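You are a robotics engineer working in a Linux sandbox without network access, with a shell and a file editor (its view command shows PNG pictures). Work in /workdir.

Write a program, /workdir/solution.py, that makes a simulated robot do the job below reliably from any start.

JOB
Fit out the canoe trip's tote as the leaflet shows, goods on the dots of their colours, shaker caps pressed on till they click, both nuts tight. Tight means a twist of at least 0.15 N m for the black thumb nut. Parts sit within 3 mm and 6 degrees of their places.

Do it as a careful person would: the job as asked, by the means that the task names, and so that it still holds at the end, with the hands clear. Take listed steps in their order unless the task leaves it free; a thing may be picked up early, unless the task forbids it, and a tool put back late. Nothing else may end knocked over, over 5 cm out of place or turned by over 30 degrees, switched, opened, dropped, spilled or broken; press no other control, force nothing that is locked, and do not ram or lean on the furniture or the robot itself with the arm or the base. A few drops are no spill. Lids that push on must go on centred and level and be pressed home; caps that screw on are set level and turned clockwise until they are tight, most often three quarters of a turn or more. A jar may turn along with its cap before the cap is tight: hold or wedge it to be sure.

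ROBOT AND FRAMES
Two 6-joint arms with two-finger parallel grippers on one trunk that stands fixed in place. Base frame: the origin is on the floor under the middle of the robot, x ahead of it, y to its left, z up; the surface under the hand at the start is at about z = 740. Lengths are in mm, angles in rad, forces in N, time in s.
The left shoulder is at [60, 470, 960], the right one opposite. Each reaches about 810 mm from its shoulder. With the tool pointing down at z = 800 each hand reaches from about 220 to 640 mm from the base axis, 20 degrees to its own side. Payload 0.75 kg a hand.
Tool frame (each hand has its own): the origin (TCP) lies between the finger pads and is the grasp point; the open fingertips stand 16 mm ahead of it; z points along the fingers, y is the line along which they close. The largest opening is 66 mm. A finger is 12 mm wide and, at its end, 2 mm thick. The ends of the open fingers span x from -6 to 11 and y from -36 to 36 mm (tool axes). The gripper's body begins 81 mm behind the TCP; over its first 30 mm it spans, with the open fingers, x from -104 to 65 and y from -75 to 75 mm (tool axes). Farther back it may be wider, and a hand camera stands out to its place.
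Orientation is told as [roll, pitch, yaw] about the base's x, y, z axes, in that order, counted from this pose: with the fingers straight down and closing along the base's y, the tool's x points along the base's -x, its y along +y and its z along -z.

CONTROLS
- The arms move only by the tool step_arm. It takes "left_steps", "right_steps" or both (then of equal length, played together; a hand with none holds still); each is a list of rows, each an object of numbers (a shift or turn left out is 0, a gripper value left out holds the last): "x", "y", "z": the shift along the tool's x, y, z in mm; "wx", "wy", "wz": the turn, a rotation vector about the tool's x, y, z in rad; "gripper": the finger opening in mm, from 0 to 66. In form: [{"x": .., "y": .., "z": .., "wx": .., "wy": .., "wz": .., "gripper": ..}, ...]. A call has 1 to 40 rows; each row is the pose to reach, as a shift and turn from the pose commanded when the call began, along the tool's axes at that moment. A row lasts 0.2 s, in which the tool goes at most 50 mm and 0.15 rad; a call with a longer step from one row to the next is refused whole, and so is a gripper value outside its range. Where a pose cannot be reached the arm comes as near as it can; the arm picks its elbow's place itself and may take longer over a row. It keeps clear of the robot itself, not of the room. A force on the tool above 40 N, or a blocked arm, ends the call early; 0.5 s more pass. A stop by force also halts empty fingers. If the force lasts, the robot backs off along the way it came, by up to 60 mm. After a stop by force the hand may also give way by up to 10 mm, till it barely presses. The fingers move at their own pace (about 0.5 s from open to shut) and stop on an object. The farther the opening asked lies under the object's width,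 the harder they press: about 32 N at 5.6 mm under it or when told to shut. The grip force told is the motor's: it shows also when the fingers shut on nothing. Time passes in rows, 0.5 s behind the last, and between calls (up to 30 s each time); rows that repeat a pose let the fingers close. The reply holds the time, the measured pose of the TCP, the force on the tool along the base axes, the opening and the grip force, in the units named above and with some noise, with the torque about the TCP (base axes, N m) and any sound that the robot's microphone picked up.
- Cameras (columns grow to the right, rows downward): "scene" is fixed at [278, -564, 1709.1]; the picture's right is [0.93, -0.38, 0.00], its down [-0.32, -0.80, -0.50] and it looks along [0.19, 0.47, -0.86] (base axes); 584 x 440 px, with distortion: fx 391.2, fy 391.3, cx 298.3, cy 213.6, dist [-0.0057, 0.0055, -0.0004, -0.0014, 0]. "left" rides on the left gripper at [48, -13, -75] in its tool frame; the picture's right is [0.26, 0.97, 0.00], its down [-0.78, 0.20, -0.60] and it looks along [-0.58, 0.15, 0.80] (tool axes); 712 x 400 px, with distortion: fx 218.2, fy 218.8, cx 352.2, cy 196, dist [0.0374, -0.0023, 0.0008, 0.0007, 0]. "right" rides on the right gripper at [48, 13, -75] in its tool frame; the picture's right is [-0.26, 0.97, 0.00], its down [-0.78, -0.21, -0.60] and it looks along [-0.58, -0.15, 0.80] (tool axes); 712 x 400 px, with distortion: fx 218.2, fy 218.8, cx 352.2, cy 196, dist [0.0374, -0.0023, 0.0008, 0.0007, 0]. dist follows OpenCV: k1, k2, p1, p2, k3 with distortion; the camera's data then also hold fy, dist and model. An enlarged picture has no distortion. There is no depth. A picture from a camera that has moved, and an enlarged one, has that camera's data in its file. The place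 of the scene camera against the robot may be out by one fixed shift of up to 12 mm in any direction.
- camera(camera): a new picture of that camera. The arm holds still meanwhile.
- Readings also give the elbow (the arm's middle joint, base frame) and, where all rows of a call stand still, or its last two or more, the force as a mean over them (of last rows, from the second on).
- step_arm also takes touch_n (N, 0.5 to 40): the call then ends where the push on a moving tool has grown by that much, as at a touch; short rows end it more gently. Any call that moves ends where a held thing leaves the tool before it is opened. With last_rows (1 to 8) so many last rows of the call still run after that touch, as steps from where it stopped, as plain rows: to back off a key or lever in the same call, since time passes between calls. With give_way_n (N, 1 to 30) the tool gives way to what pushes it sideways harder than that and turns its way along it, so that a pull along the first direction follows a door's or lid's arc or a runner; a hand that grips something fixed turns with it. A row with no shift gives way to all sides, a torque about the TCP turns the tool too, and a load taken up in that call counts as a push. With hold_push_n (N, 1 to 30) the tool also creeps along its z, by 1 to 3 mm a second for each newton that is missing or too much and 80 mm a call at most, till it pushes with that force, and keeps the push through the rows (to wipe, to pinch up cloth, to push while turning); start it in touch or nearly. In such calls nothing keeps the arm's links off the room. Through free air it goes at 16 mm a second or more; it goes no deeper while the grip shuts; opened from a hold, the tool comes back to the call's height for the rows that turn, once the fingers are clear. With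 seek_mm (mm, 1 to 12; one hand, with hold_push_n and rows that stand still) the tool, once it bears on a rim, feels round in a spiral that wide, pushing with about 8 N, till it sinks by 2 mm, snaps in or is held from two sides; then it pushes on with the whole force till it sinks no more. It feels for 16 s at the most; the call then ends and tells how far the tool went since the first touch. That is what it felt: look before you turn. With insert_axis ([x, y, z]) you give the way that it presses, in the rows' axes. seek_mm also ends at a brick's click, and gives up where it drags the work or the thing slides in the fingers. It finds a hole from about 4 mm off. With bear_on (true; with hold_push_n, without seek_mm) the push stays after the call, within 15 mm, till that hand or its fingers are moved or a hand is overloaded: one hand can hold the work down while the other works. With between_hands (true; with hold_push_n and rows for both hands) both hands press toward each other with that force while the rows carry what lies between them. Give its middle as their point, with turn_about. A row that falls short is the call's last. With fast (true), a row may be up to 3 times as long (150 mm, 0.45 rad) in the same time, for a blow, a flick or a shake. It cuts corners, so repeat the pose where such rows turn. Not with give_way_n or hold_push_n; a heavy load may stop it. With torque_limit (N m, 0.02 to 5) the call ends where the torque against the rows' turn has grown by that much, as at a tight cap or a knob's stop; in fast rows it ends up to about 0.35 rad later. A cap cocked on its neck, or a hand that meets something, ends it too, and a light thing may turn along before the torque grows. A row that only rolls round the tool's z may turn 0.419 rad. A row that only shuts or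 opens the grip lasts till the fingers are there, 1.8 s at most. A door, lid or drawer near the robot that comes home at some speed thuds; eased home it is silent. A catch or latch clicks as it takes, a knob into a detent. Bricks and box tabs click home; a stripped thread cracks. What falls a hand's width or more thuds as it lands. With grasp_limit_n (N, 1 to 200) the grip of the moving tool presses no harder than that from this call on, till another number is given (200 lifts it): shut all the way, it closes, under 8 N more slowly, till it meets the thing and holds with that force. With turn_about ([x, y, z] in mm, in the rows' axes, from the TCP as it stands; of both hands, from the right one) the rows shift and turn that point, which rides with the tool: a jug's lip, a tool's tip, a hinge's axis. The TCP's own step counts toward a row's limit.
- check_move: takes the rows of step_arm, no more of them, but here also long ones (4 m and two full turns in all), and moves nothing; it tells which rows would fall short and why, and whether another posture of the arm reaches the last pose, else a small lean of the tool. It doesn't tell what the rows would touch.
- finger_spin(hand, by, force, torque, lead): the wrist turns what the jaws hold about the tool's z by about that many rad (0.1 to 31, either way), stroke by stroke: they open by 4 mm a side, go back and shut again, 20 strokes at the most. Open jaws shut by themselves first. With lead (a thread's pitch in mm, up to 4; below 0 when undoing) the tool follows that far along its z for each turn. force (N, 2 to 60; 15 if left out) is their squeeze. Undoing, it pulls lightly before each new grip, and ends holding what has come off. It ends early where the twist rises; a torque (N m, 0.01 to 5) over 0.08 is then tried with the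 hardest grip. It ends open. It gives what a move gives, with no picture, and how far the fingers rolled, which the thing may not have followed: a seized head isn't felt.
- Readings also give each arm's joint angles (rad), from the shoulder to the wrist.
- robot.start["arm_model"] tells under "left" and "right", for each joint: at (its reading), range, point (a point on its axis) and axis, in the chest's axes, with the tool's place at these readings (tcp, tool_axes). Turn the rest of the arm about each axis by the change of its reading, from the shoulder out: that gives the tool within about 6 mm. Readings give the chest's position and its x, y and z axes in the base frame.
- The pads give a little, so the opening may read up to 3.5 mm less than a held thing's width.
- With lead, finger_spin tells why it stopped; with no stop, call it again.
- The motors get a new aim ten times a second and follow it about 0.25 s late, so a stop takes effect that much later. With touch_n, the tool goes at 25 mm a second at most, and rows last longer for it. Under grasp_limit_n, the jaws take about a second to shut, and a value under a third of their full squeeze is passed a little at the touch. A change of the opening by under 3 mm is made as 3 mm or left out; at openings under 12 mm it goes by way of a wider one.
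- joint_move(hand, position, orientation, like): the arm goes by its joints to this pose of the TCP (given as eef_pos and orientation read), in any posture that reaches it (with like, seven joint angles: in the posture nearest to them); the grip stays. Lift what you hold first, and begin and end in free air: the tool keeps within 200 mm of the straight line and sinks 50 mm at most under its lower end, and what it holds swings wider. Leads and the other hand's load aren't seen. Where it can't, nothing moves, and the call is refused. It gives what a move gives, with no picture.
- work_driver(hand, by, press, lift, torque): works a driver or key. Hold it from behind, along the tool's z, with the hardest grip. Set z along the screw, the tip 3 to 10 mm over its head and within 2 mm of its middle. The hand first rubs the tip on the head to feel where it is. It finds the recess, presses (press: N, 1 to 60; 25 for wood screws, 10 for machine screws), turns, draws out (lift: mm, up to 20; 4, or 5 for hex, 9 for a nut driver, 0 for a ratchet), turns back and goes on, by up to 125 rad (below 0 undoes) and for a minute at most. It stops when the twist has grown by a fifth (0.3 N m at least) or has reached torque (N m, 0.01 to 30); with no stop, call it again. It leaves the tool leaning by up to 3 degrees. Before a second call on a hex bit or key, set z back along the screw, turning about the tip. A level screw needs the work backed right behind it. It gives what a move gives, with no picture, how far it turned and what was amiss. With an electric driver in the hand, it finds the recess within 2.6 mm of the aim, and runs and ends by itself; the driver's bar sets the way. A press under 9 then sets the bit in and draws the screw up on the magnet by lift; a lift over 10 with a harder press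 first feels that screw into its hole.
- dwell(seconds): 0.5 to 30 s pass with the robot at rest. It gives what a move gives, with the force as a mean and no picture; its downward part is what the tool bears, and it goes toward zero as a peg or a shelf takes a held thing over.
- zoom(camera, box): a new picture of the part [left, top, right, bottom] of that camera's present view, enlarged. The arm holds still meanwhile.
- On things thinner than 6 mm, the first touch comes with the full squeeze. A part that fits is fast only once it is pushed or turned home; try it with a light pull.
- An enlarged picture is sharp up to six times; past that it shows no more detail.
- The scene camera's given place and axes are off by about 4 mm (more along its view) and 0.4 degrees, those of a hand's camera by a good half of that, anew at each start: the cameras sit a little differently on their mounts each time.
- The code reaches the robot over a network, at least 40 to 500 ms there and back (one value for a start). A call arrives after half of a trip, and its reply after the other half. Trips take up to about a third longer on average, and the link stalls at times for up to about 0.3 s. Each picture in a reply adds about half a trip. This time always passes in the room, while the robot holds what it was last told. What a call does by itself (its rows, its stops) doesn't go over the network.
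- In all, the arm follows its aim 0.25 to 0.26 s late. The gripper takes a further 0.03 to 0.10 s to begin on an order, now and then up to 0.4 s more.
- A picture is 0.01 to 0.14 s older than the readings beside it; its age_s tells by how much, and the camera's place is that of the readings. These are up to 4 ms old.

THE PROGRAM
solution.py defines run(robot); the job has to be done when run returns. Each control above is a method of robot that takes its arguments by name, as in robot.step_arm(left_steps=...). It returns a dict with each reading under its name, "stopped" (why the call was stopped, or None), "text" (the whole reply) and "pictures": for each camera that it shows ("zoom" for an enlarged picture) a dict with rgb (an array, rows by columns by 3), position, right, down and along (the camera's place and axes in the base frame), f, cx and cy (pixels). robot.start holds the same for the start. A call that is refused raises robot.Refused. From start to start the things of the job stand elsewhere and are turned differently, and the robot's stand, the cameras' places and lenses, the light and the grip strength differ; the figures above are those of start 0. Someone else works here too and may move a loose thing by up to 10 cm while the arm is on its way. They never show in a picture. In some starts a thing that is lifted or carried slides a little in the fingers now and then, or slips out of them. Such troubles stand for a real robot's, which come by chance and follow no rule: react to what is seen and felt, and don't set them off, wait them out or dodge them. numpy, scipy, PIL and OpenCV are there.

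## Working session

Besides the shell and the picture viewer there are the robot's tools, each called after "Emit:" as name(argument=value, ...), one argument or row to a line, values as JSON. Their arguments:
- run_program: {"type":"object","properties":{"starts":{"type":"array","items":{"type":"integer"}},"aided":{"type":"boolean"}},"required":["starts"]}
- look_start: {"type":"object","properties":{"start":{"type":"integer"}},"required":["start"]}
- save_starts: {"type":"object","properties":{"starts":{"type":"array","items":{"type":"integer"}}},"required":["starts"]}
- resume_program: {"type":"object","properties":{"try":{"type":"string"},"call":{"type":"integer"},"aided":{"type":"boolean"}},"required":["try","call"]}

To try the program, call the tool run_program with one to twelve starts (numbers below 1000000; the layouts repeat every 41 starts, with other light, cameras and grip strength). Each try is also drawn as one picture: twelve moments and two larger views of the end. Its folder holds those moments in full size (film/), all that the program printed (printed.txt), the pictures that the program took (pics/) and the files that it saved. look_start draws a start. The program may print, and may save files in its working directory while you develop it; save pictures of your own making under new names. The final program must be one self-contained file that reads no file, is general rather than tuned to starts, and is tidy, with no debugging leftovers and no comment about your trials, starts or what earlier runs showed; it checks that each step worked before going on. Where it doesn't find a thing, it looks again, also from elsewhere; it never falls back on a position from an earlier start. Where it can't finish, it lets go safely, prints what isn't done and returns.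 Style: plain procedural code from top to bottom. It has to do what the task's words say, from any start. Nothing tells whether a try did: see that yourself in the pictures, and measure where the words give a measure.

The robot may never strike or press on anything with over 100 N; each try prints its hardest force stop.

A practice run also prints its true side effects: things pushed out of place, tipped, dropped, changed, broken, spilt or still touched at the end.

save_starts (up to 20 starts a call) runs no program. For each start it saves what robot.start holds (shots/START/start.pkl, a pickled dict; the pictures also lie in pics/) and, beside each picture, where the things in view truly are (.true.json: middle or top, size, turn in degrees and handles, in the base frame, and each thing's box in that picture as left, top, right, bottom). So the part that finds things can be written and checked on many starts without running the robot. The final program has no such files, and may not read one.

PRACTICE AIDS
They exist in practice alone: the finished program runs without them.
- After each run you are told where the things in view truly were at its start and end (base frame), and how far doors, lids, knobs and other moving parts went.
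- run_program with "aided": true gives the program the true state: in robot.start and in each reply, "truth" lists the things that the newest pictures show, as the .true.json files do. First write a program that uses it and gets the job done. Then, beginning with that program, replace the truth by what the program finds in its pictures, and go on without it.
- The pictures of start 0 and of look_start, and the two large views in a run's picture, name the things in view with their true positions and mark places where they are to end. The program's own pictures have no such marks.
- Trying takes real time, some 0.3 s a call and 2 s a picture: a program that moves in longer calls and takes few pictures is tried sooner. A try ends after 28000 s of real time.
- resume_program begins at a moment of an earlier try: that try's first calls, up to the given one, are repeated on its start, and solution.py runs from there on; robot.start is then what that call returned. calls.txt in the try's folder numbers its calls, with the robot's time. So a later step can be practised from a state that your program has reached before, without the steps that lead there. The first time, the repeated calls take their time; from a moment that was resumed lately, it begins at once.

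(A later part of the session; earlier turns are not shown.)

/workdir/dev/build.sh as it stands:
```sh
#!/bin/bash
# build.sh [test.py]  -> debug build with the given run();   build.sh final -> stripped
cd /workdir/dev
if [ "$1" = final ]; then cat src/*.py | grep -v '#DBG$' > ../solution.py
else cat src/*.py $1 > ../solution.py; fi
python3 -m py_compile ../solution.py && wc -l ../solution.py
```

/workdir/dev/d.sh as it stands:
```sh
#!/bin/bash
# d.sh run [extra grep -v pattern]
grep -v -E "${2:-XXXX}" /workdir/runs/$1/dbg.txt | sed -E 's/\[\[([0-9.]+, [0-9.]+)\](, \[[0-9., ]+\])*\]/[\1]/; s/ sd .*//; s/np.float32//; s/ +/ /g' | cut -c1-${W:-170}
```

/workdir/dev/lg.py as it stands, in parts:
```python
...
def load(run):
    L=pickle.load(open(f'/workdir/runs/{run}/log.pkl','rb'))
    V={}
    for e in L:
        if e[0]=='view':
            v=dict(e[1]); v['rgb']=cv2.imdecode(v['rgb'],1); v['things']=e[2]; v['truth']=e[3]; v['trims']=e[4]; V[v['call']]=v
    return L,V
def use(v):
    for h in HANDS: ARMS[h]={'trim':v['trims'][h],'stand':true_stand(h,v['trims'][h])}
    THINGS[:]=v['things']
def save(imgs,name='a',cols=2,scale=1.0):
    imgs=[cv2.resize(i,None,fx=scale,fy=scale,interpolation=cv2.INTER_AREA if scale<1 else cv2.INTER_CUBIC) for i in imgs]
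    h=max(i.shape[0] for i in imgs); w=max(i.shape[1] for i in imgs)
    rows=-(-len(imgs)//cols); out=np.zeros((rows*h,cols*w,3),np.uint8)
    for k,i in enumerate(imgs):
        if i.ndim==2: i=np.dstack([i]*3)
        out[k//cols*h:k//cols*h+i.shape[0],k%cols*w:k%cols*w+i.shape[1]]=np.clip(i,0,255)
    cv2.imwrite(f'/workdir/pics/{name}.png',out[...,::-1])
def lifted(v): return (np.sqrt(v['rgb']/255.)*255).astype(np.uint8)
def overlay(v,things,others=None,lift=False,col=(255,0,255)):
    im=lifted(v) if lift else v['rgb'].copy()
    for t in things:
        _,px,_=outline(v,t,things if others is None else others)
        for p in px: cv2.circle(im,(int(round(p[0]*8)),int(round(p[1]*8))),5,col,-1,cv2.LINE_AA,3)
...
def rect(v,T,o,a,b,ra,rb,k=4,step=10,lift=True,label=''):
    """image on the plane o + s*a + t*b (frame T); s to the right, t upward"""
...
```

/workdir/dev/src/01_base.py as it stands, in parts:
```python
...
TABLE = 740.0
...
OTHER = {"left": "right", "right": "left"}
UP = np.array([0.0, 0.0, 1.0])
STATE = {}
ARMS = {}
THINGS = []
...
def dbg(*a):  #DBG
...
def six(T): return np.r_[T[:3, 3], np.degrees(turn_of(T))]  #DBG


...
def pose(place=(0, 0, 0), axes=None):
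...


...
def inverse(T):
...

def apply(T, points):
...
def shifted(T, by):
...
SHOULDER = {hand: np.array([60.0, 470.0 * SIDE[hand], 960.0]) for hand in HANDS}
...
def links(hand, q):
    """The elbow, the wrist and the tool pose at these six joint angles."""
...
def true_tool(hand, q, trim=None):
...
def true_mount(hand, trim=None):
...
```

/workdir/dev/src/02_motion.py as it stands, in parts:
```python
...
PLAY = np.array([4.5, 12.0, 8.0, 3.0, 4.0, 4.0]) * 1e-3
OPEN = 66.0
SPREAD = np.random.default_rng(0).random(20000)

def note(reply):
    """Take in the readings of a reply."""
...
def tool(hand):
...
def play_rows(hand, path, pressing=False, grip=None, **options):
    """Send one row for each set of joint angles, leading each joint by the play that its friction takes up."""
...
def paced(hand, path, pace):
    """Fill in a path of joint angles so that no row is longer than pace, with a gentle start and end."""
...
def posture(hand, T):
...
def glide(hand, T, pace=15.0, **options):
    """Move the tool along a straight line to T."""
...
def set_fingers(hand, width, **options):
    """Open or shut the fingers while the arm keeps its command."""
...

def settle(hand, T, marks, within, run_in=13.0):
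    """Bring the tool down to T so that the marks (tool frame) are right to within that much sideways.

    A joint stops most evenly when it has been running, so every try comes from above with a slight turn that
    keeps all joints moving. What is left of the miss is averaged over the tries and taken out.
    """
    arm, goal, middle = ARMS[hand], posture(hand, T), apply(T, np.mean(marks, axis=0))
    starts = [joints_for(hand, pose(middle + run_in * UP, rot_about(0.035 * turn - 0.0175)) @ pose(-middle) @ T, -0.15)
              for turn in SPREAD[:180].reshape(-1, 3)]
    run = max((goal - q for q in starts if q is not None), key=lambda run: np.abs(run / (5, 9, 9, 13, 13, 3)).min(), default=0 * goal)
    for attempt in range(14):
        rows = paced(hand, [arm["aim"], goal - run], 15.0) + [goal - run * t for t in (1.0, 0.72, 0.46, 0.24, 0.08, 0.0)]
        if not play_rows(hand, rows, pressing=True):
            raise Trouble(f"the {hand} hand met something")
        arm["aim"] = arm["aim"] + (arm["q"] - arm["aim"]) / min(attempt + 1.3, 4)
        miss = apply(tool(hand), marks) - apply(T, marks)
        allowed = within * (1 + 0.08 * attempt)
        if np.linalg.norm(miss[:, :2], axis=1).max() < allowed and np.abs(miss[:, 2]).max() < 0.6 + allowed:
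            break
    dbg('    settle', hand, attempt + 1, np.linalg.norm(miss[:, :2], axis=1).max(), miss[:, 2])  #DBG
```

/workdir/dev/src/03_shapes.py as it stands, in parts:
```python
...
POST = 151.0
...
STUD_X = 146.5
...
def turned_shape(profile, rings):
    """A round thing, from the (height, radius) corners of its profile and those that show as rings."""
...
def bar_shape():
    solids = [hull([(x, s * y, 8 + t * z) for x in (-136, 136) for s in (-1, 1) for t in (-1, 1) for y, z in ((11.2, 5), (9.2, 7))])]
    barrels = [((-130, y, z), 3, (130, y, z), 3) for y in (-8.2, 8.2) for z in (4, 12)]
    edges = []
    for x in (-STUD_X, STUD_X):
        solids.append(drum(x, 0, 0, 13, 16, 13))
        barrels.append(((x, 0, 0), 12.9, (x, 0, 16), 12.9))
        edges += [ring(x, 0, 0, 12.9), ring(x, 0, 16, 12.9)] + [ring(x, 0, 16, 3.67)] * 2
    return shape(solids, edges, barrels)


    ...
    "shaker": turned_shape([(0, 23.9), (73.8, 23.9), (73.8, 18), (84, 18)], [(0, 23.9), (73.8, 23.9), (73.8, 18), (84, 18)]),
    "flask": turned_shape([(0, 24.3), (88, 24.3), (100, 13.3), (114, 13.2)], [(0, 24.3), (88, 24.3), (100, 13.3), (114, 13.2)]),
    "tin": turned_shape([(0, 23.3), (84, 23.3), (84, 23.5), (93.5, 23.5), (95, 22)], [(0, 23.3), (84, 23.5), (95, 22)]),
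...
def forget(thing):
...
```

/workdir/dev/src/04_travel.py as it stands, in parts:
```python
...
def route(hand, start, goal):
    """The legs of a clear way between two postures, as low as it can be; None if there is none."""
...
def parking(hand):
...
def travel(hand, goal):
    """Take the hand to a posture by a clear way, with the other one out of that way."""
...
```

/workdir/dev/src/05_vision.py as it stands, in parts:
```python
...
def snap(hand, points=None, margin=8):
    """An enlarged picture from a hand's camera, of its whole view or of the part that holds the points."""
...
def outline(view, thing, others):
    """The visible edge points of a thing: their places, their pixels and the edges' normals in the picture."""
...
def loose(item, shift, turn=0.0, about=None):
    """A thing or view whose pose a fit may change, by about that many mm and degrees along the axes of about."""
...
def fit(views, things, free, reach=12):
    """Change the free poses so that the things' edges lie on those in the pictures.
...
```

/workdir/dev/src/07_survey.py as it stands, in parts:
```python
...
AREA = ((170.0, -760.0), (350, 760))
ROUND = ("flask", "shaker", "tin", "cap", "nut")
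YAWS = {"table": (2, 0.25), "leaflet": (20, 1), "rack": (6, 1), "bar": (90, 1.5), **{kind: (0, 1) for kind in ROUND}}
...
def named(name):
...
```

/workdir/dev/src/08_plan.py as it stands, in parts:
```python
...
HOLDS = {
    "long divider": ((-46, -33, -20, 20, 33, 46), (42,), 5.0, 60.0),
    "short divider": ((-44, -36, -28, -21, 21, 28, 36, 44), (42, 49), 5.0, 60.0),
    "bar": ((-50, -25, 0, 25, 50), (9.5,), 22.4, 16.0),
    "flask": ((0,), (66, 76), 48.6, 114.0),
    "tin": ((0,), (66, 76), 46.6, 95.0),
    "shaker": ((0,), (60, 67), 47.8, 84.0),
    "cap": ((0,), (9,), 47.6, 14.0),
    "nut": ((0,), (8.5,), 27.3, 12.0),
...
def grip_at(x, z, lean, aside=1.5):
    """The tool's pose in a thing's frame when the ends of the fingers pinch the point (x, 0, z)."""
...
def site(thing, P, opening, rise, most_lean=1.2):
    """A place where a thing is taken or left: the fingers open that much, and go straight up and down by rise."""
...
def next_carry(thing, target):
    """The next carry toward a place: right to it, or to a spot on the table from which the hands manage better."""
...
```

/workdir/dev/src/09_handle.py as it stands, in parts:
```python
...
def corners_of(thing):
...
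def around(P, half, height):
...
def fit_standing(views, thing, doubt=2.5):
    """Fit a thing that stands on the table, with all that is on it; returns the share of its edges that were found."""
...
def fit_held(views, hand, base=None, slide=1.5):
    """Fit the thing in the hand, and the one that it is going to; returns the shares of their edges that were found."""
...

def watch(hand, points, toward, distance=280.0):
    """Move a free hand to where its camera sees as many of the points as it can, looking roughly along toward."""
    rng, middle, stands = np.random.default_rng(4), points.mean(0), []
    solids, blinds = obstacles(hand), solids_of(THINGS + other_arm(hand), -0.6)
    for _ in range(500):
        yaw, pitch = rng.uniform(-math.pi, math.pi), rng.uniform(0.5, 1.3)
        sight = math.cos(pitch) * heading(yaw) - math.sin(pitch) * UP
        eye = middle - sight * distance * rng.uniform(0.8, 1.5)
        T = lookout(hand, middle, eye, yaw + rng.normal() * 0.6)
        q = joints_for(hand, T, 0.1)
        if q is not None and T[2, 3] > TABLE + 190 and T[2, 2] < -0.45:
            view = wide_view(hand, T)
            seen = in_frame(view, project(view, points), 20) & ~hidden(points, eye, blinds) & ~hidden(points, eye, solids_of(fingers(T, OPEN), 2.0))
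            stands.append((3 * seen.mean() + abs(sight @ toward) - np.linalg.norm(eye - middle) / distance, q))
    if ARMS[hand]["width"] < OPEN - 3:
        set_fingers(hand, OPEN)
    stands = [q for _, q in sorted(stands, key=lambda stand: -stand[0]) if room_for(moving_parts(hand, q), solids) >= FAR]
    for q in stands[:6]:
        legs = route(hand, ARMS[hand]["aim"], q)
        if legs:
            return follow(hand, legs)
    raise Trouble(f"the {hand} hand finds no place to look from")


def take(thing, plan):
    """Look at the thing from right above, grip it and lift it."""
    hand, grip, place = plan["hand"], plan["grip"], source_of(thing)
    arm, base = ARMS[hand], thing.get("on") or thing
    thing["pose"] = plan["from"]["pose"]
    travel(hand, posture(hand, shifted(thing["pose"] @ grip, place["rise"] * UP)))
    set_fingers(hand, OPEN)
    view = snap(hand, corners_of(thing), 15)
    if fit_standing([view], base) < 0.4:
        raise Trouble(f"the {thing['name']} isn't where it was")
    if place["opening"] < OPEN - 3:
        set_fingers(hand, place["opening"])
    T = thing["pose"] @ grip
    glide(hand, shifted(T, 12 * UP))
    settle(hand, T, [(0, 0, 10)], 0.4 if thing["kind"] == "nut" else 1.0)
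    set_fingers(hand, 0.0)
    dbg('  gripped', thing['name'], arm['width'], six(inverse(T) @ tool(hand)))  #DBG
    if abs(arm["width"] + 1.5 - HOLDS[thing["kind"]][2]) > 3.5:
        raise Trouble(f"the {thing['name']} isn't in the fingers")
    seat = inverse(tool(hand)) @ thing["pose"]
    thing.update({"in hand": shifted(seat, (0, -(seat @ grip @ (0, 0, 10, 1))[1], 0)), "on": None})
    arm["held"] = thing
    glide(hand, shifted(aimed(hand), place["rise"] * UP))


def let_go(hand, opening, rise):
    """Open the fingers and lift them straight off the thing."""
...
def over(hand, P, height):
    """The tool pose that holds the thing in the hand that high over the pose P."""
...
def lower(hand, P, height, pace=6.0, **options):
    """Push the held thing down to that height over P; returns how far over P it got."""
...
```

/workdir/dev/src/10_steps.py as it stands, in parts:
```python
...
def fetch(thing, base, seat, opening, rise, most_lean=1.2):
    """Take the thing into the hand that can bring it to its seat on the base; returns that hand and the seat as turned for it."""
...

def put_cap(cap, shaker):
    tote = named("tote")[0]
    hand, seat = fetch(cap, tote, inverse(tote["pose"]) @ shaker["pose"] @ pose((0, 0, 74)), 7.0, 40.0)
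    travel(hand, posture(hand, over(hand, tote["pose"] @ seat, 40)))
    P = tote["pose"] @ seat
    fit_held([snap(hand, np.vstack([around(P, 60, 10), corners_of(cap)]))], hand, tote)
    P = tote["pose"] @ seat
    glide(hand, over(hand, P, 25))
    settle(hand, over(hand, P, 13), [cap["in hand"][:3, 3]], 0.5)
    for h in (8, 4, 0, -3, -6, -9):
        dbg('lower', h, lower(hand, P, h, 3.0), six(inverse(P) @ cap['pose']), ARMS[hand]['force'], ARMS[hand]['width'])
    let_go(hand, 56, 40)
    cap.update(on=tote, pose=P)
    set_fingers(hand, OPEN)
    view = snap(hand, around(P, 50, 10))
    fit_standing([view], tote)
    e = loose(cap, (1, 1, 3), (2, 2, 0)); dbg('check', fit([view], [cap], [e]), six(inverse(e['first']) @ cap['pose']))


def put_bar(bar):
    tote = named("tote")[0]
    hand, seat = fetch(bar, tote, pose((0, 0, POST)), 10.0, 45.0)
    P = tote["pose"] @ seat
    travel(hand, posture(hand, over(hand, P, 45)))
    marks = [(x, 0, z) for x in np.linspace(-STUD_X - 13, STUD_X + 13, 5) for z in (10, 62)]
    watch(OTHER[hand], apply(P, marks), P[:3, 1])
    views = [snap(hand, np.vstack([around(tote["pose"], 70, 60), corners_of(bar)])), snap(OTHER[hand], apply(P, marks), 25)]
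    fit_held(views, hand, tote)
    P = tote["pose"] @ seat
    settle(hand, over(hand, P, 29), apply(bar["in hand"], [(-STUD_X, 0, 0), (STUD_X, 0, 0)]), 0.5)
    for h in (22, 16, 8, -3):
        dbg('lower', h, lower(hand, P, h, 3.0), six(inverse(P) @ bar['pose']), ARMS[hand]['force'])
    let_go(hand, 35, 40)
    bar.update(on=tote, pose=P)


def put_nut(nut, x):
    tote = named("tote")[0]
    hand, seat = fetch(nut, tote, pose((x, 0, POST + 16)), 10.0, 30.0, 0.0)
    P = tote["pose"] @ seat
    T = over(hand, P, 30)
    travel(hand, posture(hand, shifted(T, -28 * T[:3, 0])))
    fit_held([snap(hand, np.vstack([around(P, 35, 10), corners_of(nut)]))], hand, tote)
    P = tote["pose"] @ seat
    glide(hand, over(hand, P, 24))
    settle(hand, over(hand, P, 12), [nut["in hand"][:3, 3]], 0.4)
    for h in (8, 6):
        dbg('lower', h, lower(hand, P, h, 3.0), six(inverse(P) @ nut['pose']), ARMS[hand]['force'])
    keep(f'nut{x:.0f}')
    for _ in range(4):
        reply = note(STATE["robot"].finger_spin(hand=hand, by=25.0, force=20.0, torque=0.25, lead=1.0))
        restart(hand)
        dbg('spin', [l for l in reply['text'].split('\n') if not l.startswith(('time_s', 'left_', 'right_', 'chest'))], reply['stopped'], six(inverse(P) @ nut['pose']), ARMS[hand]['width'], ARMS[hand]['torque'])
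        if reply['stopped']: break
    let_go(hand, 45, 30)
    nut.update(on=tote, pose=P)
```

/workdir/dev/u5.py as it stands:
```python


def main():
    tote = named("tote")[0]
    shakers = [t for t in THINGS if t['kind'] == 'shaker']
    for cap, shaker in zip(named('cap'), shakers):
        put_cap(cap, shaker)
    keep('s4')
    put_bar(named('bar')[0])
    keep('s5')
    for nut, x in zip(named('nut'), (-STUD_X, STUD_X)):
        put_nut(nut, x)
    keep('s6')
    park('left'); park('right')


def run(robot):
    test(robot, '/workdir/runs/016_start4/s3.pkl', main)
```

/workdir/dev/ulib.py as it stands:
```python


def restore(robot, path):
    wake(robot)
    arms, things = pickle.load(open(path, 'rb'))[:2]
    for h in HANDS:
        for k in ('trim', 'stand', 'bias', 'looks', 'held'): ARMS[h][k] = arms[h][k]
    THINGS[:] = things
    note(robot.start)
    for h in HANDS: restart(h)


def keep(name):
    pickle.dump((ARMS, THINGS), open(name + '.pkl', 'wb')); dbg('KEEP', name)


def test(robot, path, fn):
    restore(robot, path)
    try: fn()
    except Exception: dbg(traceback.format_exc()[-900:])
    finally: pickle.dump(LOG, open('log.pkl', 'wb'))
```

View /workdir/pics/a.png

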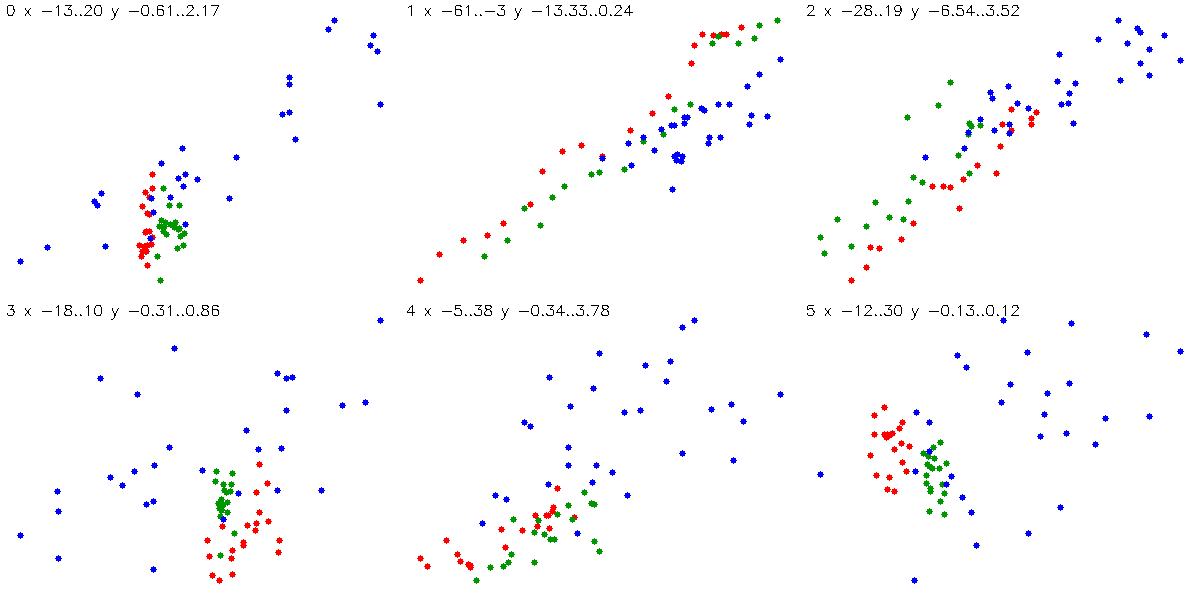

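```bash
cd /workdir; cat > dev/u6.py <<'EOF'


def main():
    hand = 'left'; arm = ARMS[hand]
    bar = named('bar')[0]
    P = bar['pose']
    set_fingers(hand, 36)
    for k, z in enumerate((7.5, 9.5, 11.5)):
        T = bar['pose'] @ grip_at(0, z, 0)
        travel(hand, posture(hand, shifted(T, 30 * UP)))
        fit_standing([snap(hand, corners_of(bar))], bar)
        T = bar['pose'] @ grip_at(0, z, 0)
        settle(hand, T, [(0, 0, 10)], 0.7)
        watch('right', apply(P, [(x, y, z) for x in (-10, 10) for y in (-20, 20) for z in (2, 16)]), P[:3, 0], 260)
        snap('right', around(P, 25, 25), 0)
        for w in (24, 20, 16, 0):
            set_fingers(hand, w); dbg(z, w, arm['width'], tool(hand)[2, 3] - TABLE)
            if w in (20, 0): snap('right', around(P, 25, 25), 0)
        set_fingers(hand, 36); glide(hand, shifted(T, 30 * UP))


def run(robot):
    test(robot, '/workdir/runs/014_start4/state2.pkl', main)
EOF
dev/build.sh "ulib.py u6.py"
```

```text
1689 ../solution.py
```

Emit:
resume_program(
  try="014_start4",
  call=82,
)

```text
start 4: the program ran to its end; ended at 211 s after 52 calls; force stops 0; side effects: none; picture: runs/024_start4/film.png
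truly, at the start (base frame, mm): plywood tote middle [429.0, 55.0, 828.0], turned -91.0 degrees; long divider middle [420.0, 270.0, 778.0], turned 0.0 degrees; short divider middle [420.0, 310.0, 778.0], turned 0.0 degrees; short divider middle [420.0, 350.0, 778.0], turned 0.0 degrees; short divider middle [420.0, 390.0, 778.0], turned 0.0 degrees; salt shaker middle [436.0, -265.0, 782.0], turned -25.0 degrees; pepper shaker middle [588.0, 95.0, 782.0], turned -56.0 degrees; cinnamon shaker middle [677.0, -338.0, 782.0], turned 11.0 degrees; chili shaker middle [536.0, -208.0, 782.0], turned -29.0 degrees; oil flask middle [368.0, -390.0, 797.0], turned 2.0 degrees; syrup flask middle [462.0, -141.0, 797.0], turned -5.0 degrees; soap flask middle [508.0, -364.0, 797.0], turned -173.0 degrees; match tin middle [648.0, -190.0, 787.0], turned -157.0 degrees; carrying bar middle [286.0, 84.0, 748.0], turned 93.0 degrees; shaker cap middle [306.0, -138.0, 747.0], turned -161.0 degrees; shaker cap middle [325.0, -465.0, 747.0], turned -172.0 degrees
truly, at the end (base frame, mm): plywood tote middle [429.0, 55.0, 828.0], turned -91.0 degrees; long divider middle [420.0, 270.0, 778.0], turned 0.0 degrees; short divider middle [420.0, 310.0, 778.0], turned 0.0 degrees; short divider middle [420.0, 350.0, 778.0], turned 0.0 degrees; short divider middle [420.0, 390.0, 778.0], turned 0.0 degrees; salt shaker middle [436.0, -265.0, 782.0], turned -25.0 degrees; pepper shaker middle [588.0, 95.0, 782.0], turned -56.0 degrees; cinnamon shaker middle [677.0, -338.0, 782.0], turned 11.0 degrees; chili shaker middle [536.0, -208.0, 782.0], turned -29.0 degrees; oil flask middle [368.0, -390.0, 797.0], turned 2.0 degrees; syrup flask middle [462.0, -141.0, 797.0], turned -5.0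 degrees; soap flask middle [508.0, -364.0, 797.0], turned -173.0 degrees; match tin middle [648.0, -190.0, 787.0], turned -157.0 degrees; carrying bar middle [284.0, 86.0, 748.0], turned 93.0 degrees; shaker cap middle [306.0, -138.0, 747.0], turned -161.0 degrees; shaker cap middle [325.0, -465.0, 747.0], turned -172.0 degrees
```

```bash
cd /workdir; W=200 dev/d.sh 024_start4; cat > /tmp/v.py <<'EOF'
import sys; sys.path.insert(0,'/workdir/dev')
from lg import *
L,V=load('024_start4')
ims=[]
for c,v in V.items():
    if v['hand']=='right':
        use(v); ims.append(lifted(v)[:,100:620])
save(ims,cols=3,scale=0.8); print(len(ims), ims[0].shape)
EOF
python3 /tmp/v.py
```

```text
[4 130s] fit bar [0.78, 316.0] moved [-2.87, 0.4, 1.11, -0.02, 0.06, 0.2]
[6 134s] settle left 2 0.54 [-1.23]
[9 140s] 7.5 24 23.9 16.4
[10 142s] 7.5 20 23.2 16.22
[12 143s] 7.5 16 23.0 16.12
[13 144s] 7.5 0 23.0 16.12
[19 153s] fit bar [0.78, 308.0] moved [-0.7, -0.41, 1.17, -0.06, 0.01, 0.18]
[26 168s] settle left 7 0.43 [1.09]
[29 175s] 9.5 24 24.2 19.6
[30 176s] 9.5 20 23.2 19.51
[32 178s] 9.5 16 23.0 19.59
[33 179s] 9.5 0 23.0 19.59
[39 189s] fit bar [0.79, 312.0] moved [-1.79, -0.6, 1.77, -0.06, 0.02, 0.17]
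[43 197s] settle left 4 0.73 [-0.53]
[46 204s] 11.5 24 24.2 21.77
[47 206s] 11.5 20 23.2 21.67
[49 207s] 11.5 16 23.0 21.68
[50 208s] 11.5 0 23.0 21.68
9 (398, 520, 3)
```

View /workdir/pics/a.png

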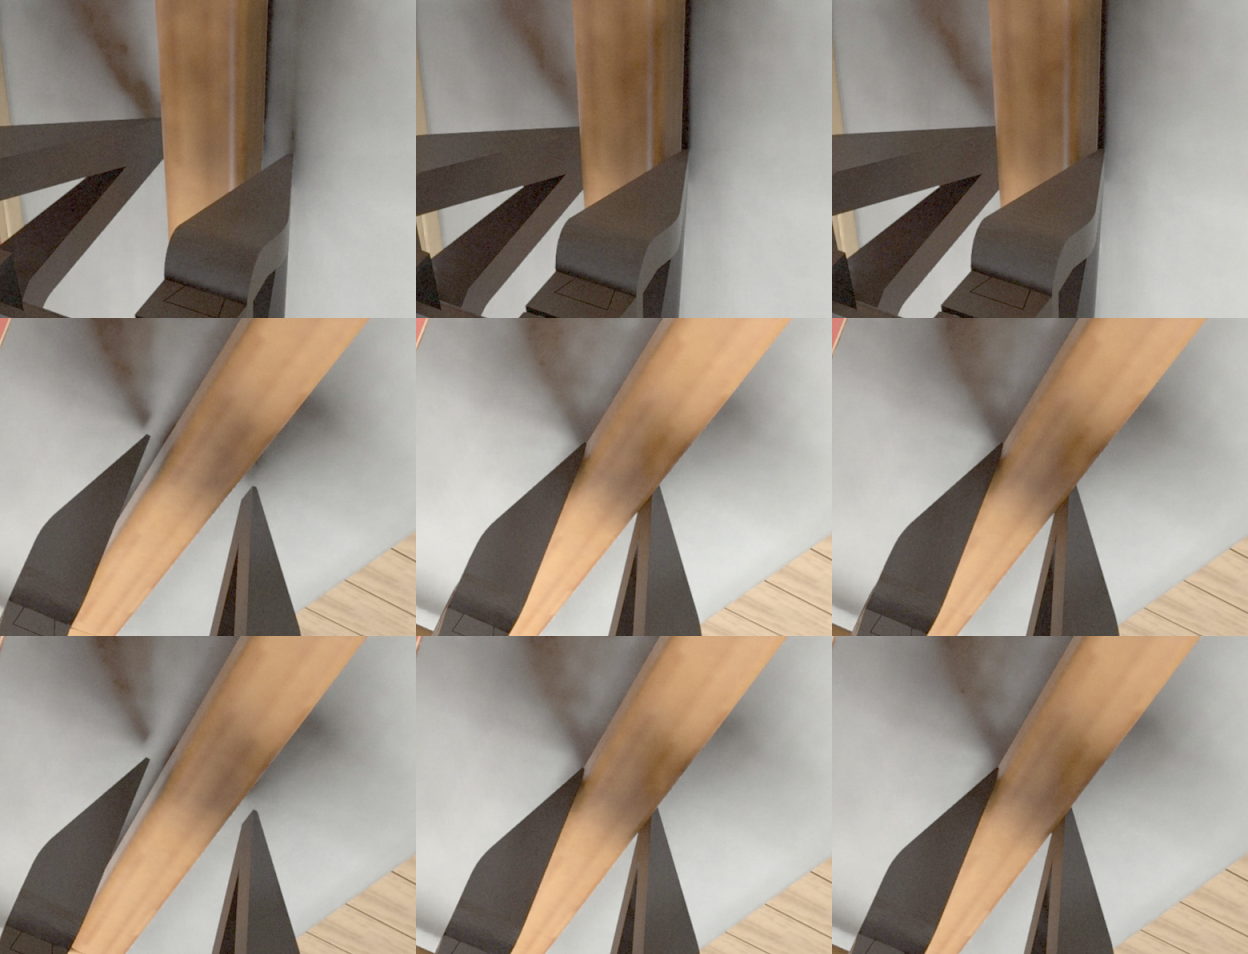

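```bash
cd /workdir; cat > /tmp/v.py <<'EOF'
import sys; sys.path.insert(0,'/workdir/dev')
from lg import *
L,V=load('024_start4')
ims=[]
vs=[v for v in V.values() if v['hand']=='left']
for v in vs[:2]:
    use(v); bar=named('bar')[0]; fit_standing([v],bar)
    ims.append(overlay(v,[bar],lift=True))
L2,V2=load('014_start4')
vv=sorted(V2.values(),key=lambda v:v['call'])
A,T=pickle.load(open('/workdir/runs/014_start4/state2.pkl','rb'))[:2]
bar=[t for t in T if t['name']=='bar'][0]
for v in vv:
    v['pose']=true_tool(v['hand'],v['q'],A[v['hand']]['trim'])@true_mount(v['hand'],A[v['hand']]['trim'])
c=sorted(vv,key=lambda v:-len(outline(v,bar,T)[0]))[:4]
for v in c: ims.append(rect(v,bar['pose'],(0,0,16),(1,0,0),(0,1,0),(-170,8),(-45,45),k=4))
save(ims,cols=2)
EOF
python3 /tmp/v.py
```

```text
    fit bar [[0.78, 319.0]] moved [-2.67, 0.4, 0.97, -0.02, 0.07, 0.21]
    fit bar [[0.78, 310.0]] moved [-0.72, -0.41, 1.14, -0.06, 0.01, 0.21]
```

View /workdir/pics/a.png

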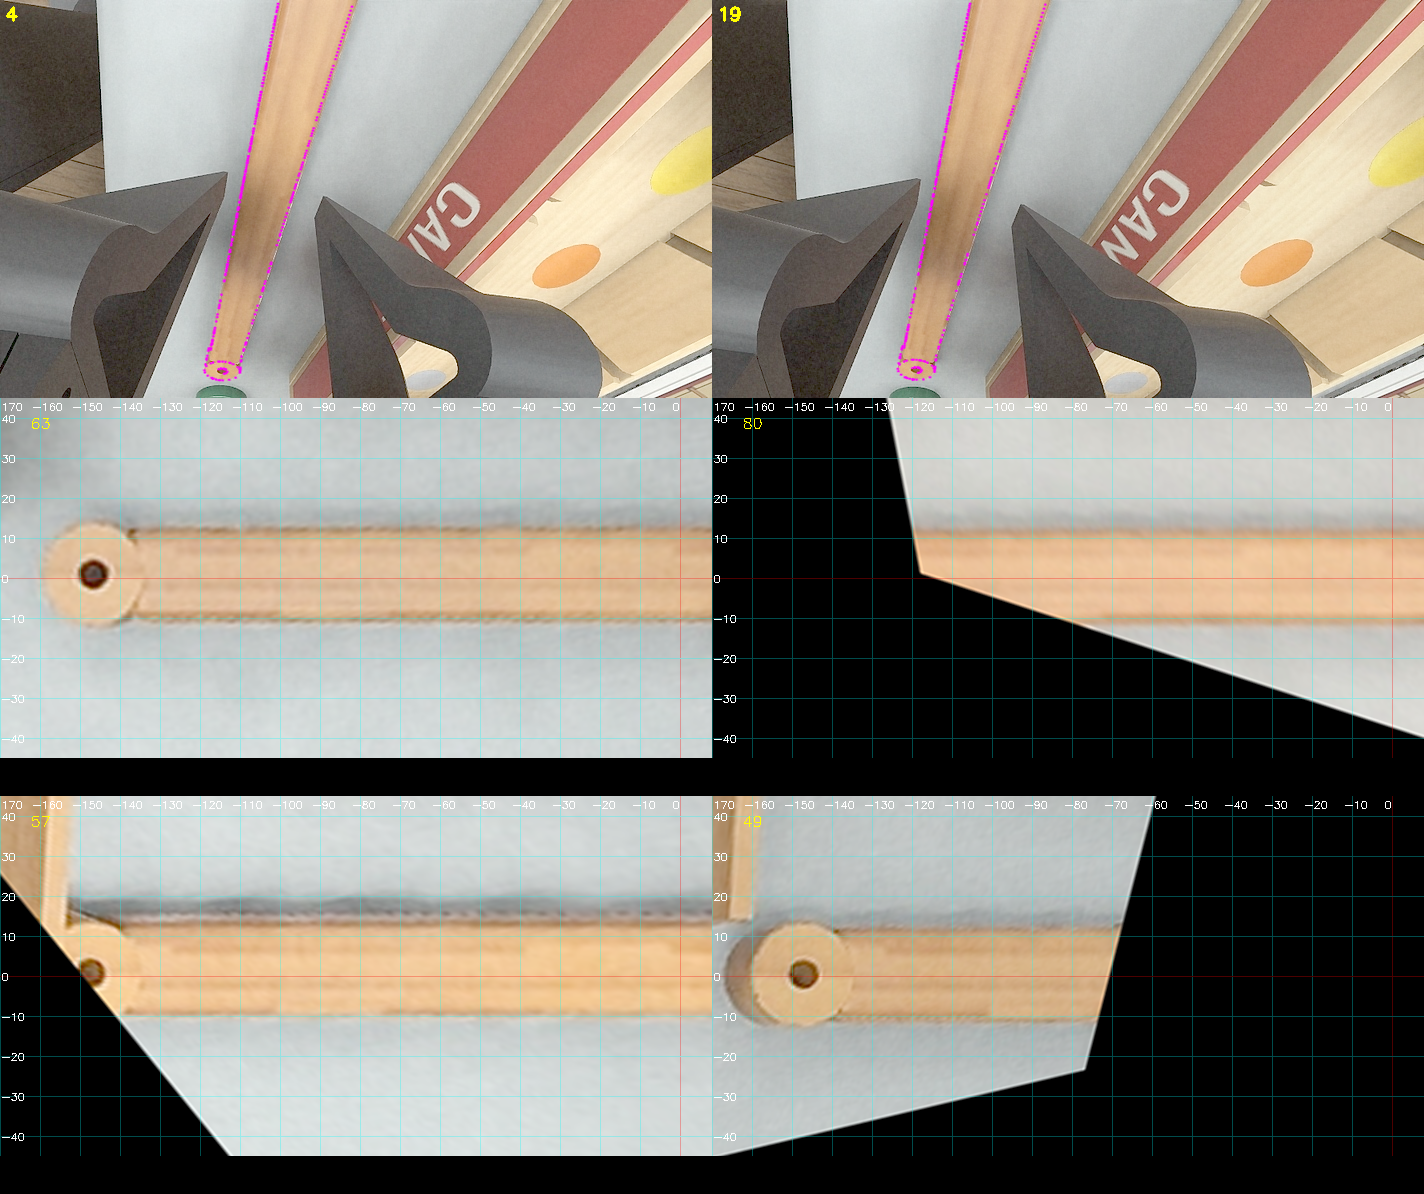

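```bash
cd /workdir/dev; python3 - <<'EOF'
import re
def sub(f,a,b):
    s=open(f).read(); assert a in s,(f,a); open(f,'w').write(s.replace(a,b,1))
sub('src/02_motion.py','OPEN = 66.0\n','STIFFNESS = np.array([85.0, 235.0, 210.0, 25.0, 85.0, 10.0])\nOPEN = 66.0\n')
sub('src/02_motion.py','''def settle(hand''','''def close_on(hand, width):
    """Bring the fingers gently up to a thing of that width, then squeeze it."""
    openings = [width + 2, width - 1.5, width - 4.5] if width > 16 else []
    note(STATE["robot"].step_arm(**{hand + "_steps": [{"gripper": float(w)} for w in openings + [0, 0, 0]]}))


def press(hand, point, forces, sound):
    """Push straight down at a point with each force in turn until the sound is heard, and ease off again.

    Each joint is sent as far beyond its place as its share of the load bends it, so nothing pushes sideways.
    """
    arm = ARMS[hand]
    start, local, heard = arm["q"].copy(), apply(inverse(tool(hand)), point), False
    levers = np.array([point[2] - apply(true_tool(hand, start + 1e-4 * unit), local)[2] for unit in np.eye(6)]) / 0.1
    for force in forces:
        goal = start + force * levers / STIFFNESS
        went = play_rows(hand, [*np.linspace(arm["aim"], goal, 6)[1:], goal], pressing=True)
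        heard = sound in STATE["text"]
        dbg('    press', force, apply(tool(hand), local) - point, arm['force'])  #DBG
        if heard or not went:
            break
    play_rows(hand, np.linspace(arm["aim"], arm["q"], 6)[1:])
    return heard


def settle(hand''')
sub('src/03_shapes.py','((11.2, 5), (9.2, 7))','((12, 5), (9, 8))')
sub('src/03_shapes.py','((-130, y, z), 3, (130, y, z), 3) for y in (-8.2, 8.2) for z in (4, 12)','((-130, y, z), 4.7, (130, y, z), 4.7) for y in (-7, 7) for z in (5, 11)')
sub('src/03_shapes.py','''    "flask": turned''','''    "capped shaker": turned_shape([(0, 23.9), (85, 23.9), (85, 22.9), (89, 22.9)], [(0, 23.9), (74.4, 23.9), (89, 22.9)]),
    "flask": turned''')
sub('src/07_survey.py','ROUND = ("flask", "shaker", "tin", "cap", "nut")','ROUND = ("flask", "shaker", "capped shaker", "tin", "cap", "nut")')
sub('src/08_plan.py','(9.5,), 22.4, 16.0)','(9.5,), 24.0, 16.0)')
sub('src/08_plan.py','''    "cap": ((0,), (9,)''','''    "capped shaker": ((0,), (60, 67), 47.8, 89.0),
    "cap": ((0,), (10,)''')
sub('src/09_handle.py','''    set_fingers(hand, 0.0)
''','''    close_on(hand, HOLDS[thing["kind"]][2])
''')
sub('src/09_handle.py','''def watch(hand''','''def fit_upright(views, thing):
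    """Fit a round thing that stands in the tote, by itself; returns the share of its edges that were found."""
    entry = loose(thing, (2, 2, 0.3), (0.2, 0.2, 0))
    (share, count), = fit(views, [thing], [entry])
    dbg('    upright', thing['name'], share, count, thing['pose'][:3, 3] - entry['first'][:3, 3])  #DBG
    return share * count / (count + 5)


def watch(hand''')
s=open('src/10_steps.py').read()
i=s.index('def put_cap'); j=s.index('def put_nut')
s=s[:i]+'''def put_cap(cap, shaker):
    tote = named("tote")[0]
    hand, seat = fetch(cap, shaker, pose((0, 0, 76)), 7.0, 35.0)
    P = shaker["pose"] @ seat
    travel(hand, posture(hand, over(hand, P, 35)))
    views = [snap(hand, np.vstack([around(P, 60, 10), corners_of(cap)]))]
    fit_held(views, hand, tote)
    fit_upright(views, shaker)
    P = shaker["pose"] @ seat
    glide(hand, over(hand, P, 22))
    settle(hand, over(hand, P, 10), [cap["in hand"][:3, 3]], 0.6)
    dbg('lower', lower(hand, P, -1, 3.0), six(inverse(P) @ cap['pose']), ARMS[hand]['force'], ARMS[hand]['width'])
    dbg('snap', press(hand, cap["pose"][:3, 3], (14, 18, 22, 26, 30), "snap"))
    let_go(hand, 56, 40)
    forget(cap)
    shaker["kind"] = "capped shaker"
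    set_fingers(hand, OPEN)
    views = [snap(hand, around(P, 50, 10))]
    fit_standing(views, tote)
    fit_upright(views, shaker)
    dbg('at', apply(inverse(tote['pose']), shaker['pose'][:3, 3]))


def put_bar(bar):
    tote = named("tote")[0]
    hand, seat = fetch(bar, tote, pose((0, 0, POST)), 10.0, 45.0)
    P = tote["pose"] @ seat
    travel(hand, posture(hand, over(hand, P, 38)))
    end = min((-STUD_X, STUD_X), key=lambda x: np.linalg.norm(apply(P, (x, 0, 0)) - SHOULDER[OTHER[hand]]))
    marks = apply(P, [(end + x, y, z) for x in (-14, 14) for y in (-14, 14) for z in (-20, 15, 56)])
    views = [snap(hand, np.vstack([around(tote["pose"], 70, 60), corners_of(bar)]))]
    for toward in (P[:3, 0], P[:3, 1]):
        watch(OTHER[hand], marks, 2 * toward, 220.0)
        views.append(snap(OTHER[hand], marks, 70))
    fit_held(views, hand, tote)
    P = tote["pose"] @ seat
    settle(hand, over(hand, P, 28), apply(bar["in hand"], [(-STUD_X, 0, 0), (STUD_X, 0, 0)]), 0.5)
    snap(OTHER[hand], marks, 10)
    keep('bar')
    for h in (21, 16, 8, -3):
        dbg('lower', h, lower(hand, P, h, 3.0), six(inverse(P) @ bar['pose']), ARMS[hand]['force'])
        snap(OTHER[hand], marks, 10)
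    let_go(hand, 35, 40)
    bar.update(on=tote, pose=P)


'''+s[j:]
open('src/10_steps.py','w').write(s)
EOF
./build.sh "ulib.py u5.py"
```

```text
1730 ../solution.py
```

Emit:
resume_program(
  try="016_start4",
  call=445,
)

```text
start 4: the program ran to its end; ended at 783 s after 3 calls; force stops 0; side effects: none; picture: runs/025_start4/film.png
truly, at the start (base frame, mm): plywood tote middle [429.0, 55.0, 828.0], turned -91.0 degrees; long divider middle [420.0, 270.0, 778.0], turned 0.0 degrees; short divider middle [420.0, 310.0, 778.0], turned 0.0 degrees; short divider middle [420.0, 350.0, 778.0], turned 0.0 degrees; short divider middle [420.0, 390.0, 778.0], turned 0.0 degrees; salt shaker middle [436.0, -265.0, 782.0], turned -25.0 degrees; pepper shaker middle [588.0, 95.0, 782.0], turned -56.0 degrees; cinnamon shaker middle [677.0, -338.0, 782.0], turned 11.0 degrees; chili shaker middle [536.0, -208.0, 782.0], turned -29.0 degrees; oil flask middle [368.0, -390.0, 797.0], turned 2.0 degrees; syrup flask middle [462.0, -141.0, 797.0], turned -5.0 degrees; soap flask middle [508.0, -364.0, 797.0], turned -173.0 degrees; match tin middle [648.0, -190.0, 787.0], turned -157.0 degrees; carrying bar middle [286.0, 84.0, 748.0], turned 93.0 degrees; shaker cap middle [306.0, -138.0, 747.0], turned -161.0 degrees; shaker cap middle [325.0, -465.0, 747.0], turned -172.0 degrees
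truly, at the end (base frame, mm): plywood tote middle [429.0, 55.0, 828.0], turned -91.0 degrees; long divider middle [429.0, 55.0, 779.0], turned -91.0 degrees; short divider middle [428.0, -11.0, 779.0], turned -1.0 degrees; short divider middle [429.0, 55.0, 779.0], turned -1.0 degrees; short divider middle [430.0, 121.0, 779.0], turned -1.0 degrees; salt shaker middle [399.0, 154.0, 791.0], turned 34.0 degrees; pepper shaker middle [398.0, 88.0, 791.0], turned -66.0 degrees; cinnamon shaker middle [396.0, 23.0, 791.0], turned 51.0 degrees; chili shaker middle [395.0, -44.0, 791.0], turned -50.0 degrees; oil flask middle [465.0, 154.0, 806.0], turned 56.0 degrees; syrup flask middle [465.0, 89.0, 806.0], turned -6.0 degrees; soap flask middle [462.0, 23.0, 806.0], turned -134.0 degrees; match tin middle [460.0, -45.0, 796.0], turned -138.0 degrees; carrying bar middle [286.0, 84.0, 748.0], turned 93.0 degrees; shaker cap middle [306.0, -138.0, 747.0], turned -161.0 degrees; shaker cap middle [325.0, -465.0, 747.0], turned -172.0 degrees
```

```bash
cd /workdir; W=200 dev/d.sh 025_start4
```

```text
[1 770s] plan cap left 1.15 -30.0 None [395.78, 155.2]
[4 783s] !! left ["left hand out of reach, approached as far as the arm can: row 15 (row 15: the arm would meet the robot's body; short by 7.0 mm and 0.0 rad)"]
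[4 783s] (most recent call last):
 File "solution.py", line 1710, in test
 try: fn()
 ~~^^
 File "solution.py", line 1719, in main
 put_cap(cap, shaker)
 ~~~~~~~^^^^^^^^^^^^^
 File "solution.py", line 1626, in put_cap
 hand, seat = fetch(cap, shaker, pose((0, 0, 76)), 7.0, 35.0)
 ~~~~~^^^^^^^^^^^^^^^^^^^^^^^^^^^^^^^^^^^^^^^^^^
 File "solution.py", line 1577, in fetch
 take(thing, plan)
 ~~~~^^^^^^^^^^^^^
 File "solution.py", line 1518, in take
 travel(hand, posture(hand, shifted(thing["pose"] @ grip, place["rise"] * UP)))
 ~~~~~~^^^^^^^^^^^^^^^^^^^^^^^^^^^^^^^^^^^^^^^^^^^^^^^^^^^^^^^^^^^^^^^^^^^^^^^^
 File "solution.py", line 737, in travel
 follow(hand, legs)
 ~~~~~~^^^^^^^^^^^^
 File "solution.py", line 715, in follow
 raise Trouble(f"the {hand} hand was stopped on its way")
<run_path>.Trouble: the left hand was stopped on its way
```

```bash
cd /workdir; cat > /tmp/v.py <<'EOF'
import sys; sys.path.insert(0,'/workdir/dev')
from lg import *
A,T=pickle.load(open('/workdir/runs/016_start4/s3.pkl','rb'))[:2]
ARMS.update(A); THINGS[:]=T
cap=named('cap')[0]; sh=[t for t in THINGS if t['kind']=='shaker'][0]
plan=next_carry(cap,site(cap,sh['pose']@pose((0,0,76)),7.0,35.0))
print(plan['hand'],plan['from']['q'],six(plan['from']['pose']@plan['grip']))
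goal=posture('left',shifted(plan['from']['pose']@plan['grip'],30*UP))
ARMS['right']['q']=parking('right')
legs=route('left',ARMS['left']['q'],goal)
rows=[q for path in legs for q in paced('left', path, 40.) + [path[-1]]]
for k,q in enumerate(rows):
    e,w,T=links('left',q); print(k+1,q.round(2),e.round(0),w.round(0),T[:3,3].round(0),T[:3,0].round(2))
EOF
python3 /tmp/v.py; ls runs/025_start4/film
```

```text
left [ 1.290102    1.05253812  0.93894143 -0.42849384  0.72242155 -2.27543349] [ 300.58118336 -133.82631943  759.14665198  154.76946654  -56.33147899
   41.47035357]
1 [ 0.2  -0.4   1.87 -0.02  1.63  0.17] [  -2.  482. 1259.] [ 291.  424. 1291.] [ 300.  425. 1091.] [-1.    0.03 -0.04]
2 [ 0.23 -0.36  1.84 -0.03  1.61  0.08] [  11.  481. 1262.] [ 302.  413. 1290.] [ 314.  415. 1090.] [-0.99  0.15 -0.06]
3 [ 0.27 -0.32  1.81 -0.04  1.58  0.  ] [  25.  480. 1264.] [ 313.  400. 1288.] [ 328.  404. 1089.] [-0.96  0.26 -0.07]
4 [ 0.3  -0.27  1.78 -0.05  1.56 -0.08] [  37.  477. 1265.] [ 323.  387. 1286.] [ 341.  392. 1087.] [-0.92  0.38 -0.08]
5 [ 0.34 -0.23  1.74 -0.06  1.53 -0.16] [  50.  474. 1266.] [ 332.  374. 1283.] [ 354.  379. 1084.] [-0.87  0.48 -0.08]
6 [ 0.38 -0.19  1.71 -0.07  1.51 -0.25] [  62.  469. 1266.] [ 341.  359. 1280.] [ 366.  365. 1081.] [-0.81  0.58 -0.09]
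7 [ 0.41 -0.15  1.68 -0.09  1.48 -0.33] [  74.  464. 1266.] [ 349.  344. 1276.] [ 378.  350. 1078.] [-0.73  0.68 -0.09]
8 [ 0.45 -0.1   1.65 -0.1   1.46 -0.41] [  86.  458. 1265.] [ 356.  328. 1271.] [ 389.  334. 1074.] [-0.65  0.76 -0.08]
9 [ 0.48 -0.06  1.62 -0.11  1.44 -0.49] [  97.  451. 1263.] [ 363.  312. 1266.] [ 398.  317. 1069.] [-0.55  0.83 -0.08]
10 [ 0.52 -0.02  1.59 -0.12  1.41 -0.57] [ 107.  443. 1261.] [ 368.  295. 1261.] [ 407.  300. 1065.] [-0.45  0.89 -0.07]
11 [ 0.55  0.02  1.56 -0.13  1.39 -0.65] [ 117.  435. 1259.] [ 372.  278. 1255.] [ 415.  282. 1059.] [-0.34  0.94 -0.05]
12 [ 0.59  0.07  1.53 -0.14  1.36 -0.73] [ 126.  426. 1255.] [ 376.  260. 1248.] [ 422.  263. 1053.] [-0.23  0.97 -0.04]
13 [ 0.62  0.11  1.5  -0.15  1.34 -0.82] [ 135.  417. 1252.] [ 378.  242. 1241.] [ 428.  243. 1047.] [-0.11  0.99 -0.02]
14 [ 0.66  0.15  1.47 -0.17  1.31 -0.9 ] [ 142.  407. 1248.] [ 380.  224. 1233.] [ 432.  223. 1040.] [0.01 1.   0.  ]
15 [ 0.69  0.19  1.44 -0.18  1.29 -0.98] [ 149.  396. 1243.] [ 380.  205. 1225.] [ 436.  203. 1033.] [0.12 0.99 0.02]
16 [ 0.73  0.23  1.41 -0.19  1.26 -1.06] [ 155.  385. 1238.] [ 379.  187. 1217.] [ 438.  182. 1025.] [0.24 0.97 0.05]
17 [ 0.76  0.27  1.38 -0.2   1.24 -1.14] [ 161.  374. 1232.] [ 377.  168. 1208.] [ 439.  161. 1017.] [0.35 0.93 0.08]
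18 [ 0.79  0.32  1.35 -0.21  1.22 -1.22] [ 165.  363. 1226.] [ 374.  150. 1198.] [ 439.  140. 1009.] [0.45 0.89 0.11]
19 [ 0.83  0.36  1.32 -0.22  1.19 -1.3 ] [ 169.  351. 1220.] [ 370.  131. 1188.] [ 437.  119. 1000.] [0.55 0.83 0.14]
20 [ 0.86  0.4   1.29 -0.23  1.17 -1.37] [ 172.  339. 1213.] [ 365.  113. 1178.] [434.  97. 991.] [0.63 0.75 0.17]
21 [ 0.9   0.44  1.26 -0.24  1.14 -1.45] [ 174.  328. 1206.] [ 359.   95. 1167.] [430.  76. 981.] [0.71 0.67 0.21]
22 [ 0.93  0.48  1.23 -0.26  1.12 -1.53] [ 175.  316. 1198.] [ 352.   77. 1156.] [425.  55. 971.] [0.78 0.58 0.24]
23 [ 0.97  0.52  1.2  -0.27  1.1  -1.61] [ 175.  304. 1190.] [ 343.   60. 1144.] [418.  34. 961.] [0.83 0.48 0.27]
24 [ 1.    0.56  1.17 -0.28  1.07 -1.69] [ 174.  292. 1181.] [ 334.   43. 1133.] [410.  13. 950.] [0.88 0.37 0.31]
25 [ 1.03  0.61  1.14 -0.29  1.05 -1.77] [ 172.  281. 1173.] [ 323.   27. 1120.] [401.  -7. 939.] [0.9  0.26 0.34]
26 [ 1.07  0.65  1.11 -0.3   1.02 -1.85] [ 170.  270. 1163.] [ 312.   11. 1108.] [391. -27. 928.] [0.92 0.15 0.37]
27 [ 1.1   0.69  1.08 -0.31  1.   -1.93] [ 167.  259. 1154.] [ 299.   -4. 1095.] [379. -47. 916.] [0.92 0.04 0.4 ]
28 [ 1.14  0.73  1.05 -0.32  0.98 -2.01] [ 163.  248. 1144.] [ 286.  -18. 1082.] [366. -65. 905.] [ 0.9  -0.08  0.43]
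29 [ 1.17  0.77  1.02 -0.33  0.95 -2.08] [ 158.  238. 1134.] [ 272.  -31. 1068.] [352. -84. 892.] [ 0.87 -0.19  0.45]
30 [ 1.2   0.81  0.99 -0.34  0.93 -2.16] [ 153.  229. 1123.] [ 257.  -44. 1054.] [ 337. -101.  880.] [ 0.83 -0.29  0.48]
31 [ 1.24  0.85  0.96 -0.36  0.91 -2.24] [ 146.  219. 1113.] [ 241.  -56. 1040.] [ 321. -117.  867.] [ 0.77 -0.4   0.5 ]
32 [ 1.27  0.89  0.93 -0.37  0.88 -2.32] [ 140.  211. 1102.] [ 225.  -67. 1026.] [ 303. -133.  855.] [ 0.71 -0.49  0.51]
33 [ 1.29  0.91  0.92 -0.37  0.87 -2.36] [ 136.  207. 1096.] [ 217.  -72. 1019.] [ 294. -140.  848.] [ 0.67 -0.54  0.52]
34 [ 1.29  0.91  0.92 -0.37  0.87 -2.36] [ 136.  207. 1096.] [ 217.  -72. 1019.] [ 294. -140.  848.] [ 0.67 -0.54  0.52]
35 [ 1.29  0.93  0.93 -0.38  0.84 -2.34] [ 137.  204. 1091.] [ 217.  -72. 1005.] [ 295. -141.  834.] [ 0.67 -0.54  0.52]
36 [ 1.29  0.97  0.94 -0.4   0.79 -2.32] [ 138.  199. 1079.] [217. -72. 978.] [ 294. -141.  807.] [ 0.67 -0.54  0.52]
37 [ 1.29  1.    0.95 -0.41  0.77 -2.3 ] [ 139.  197. 1073.] [216. -72. 964.] [ 294. -141.  793.] [ 0.67 -0.54  0.52]
38 [ 1.29  1.    0.95 -0.41  0.77 -2.3 ] [ 139.  197. 1073.] [216. -72. 964.] [ 294. -141.  793.] [ 0.67 -0.54  0.52]
00_769s.png
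01_769s.png
02_769s.png
03_769s.png
04_769s.png
05_769s.png
06_783s.png
07_783s.png
08_783s.png
09_783s.png
10_783s.png
11_783s.png
```

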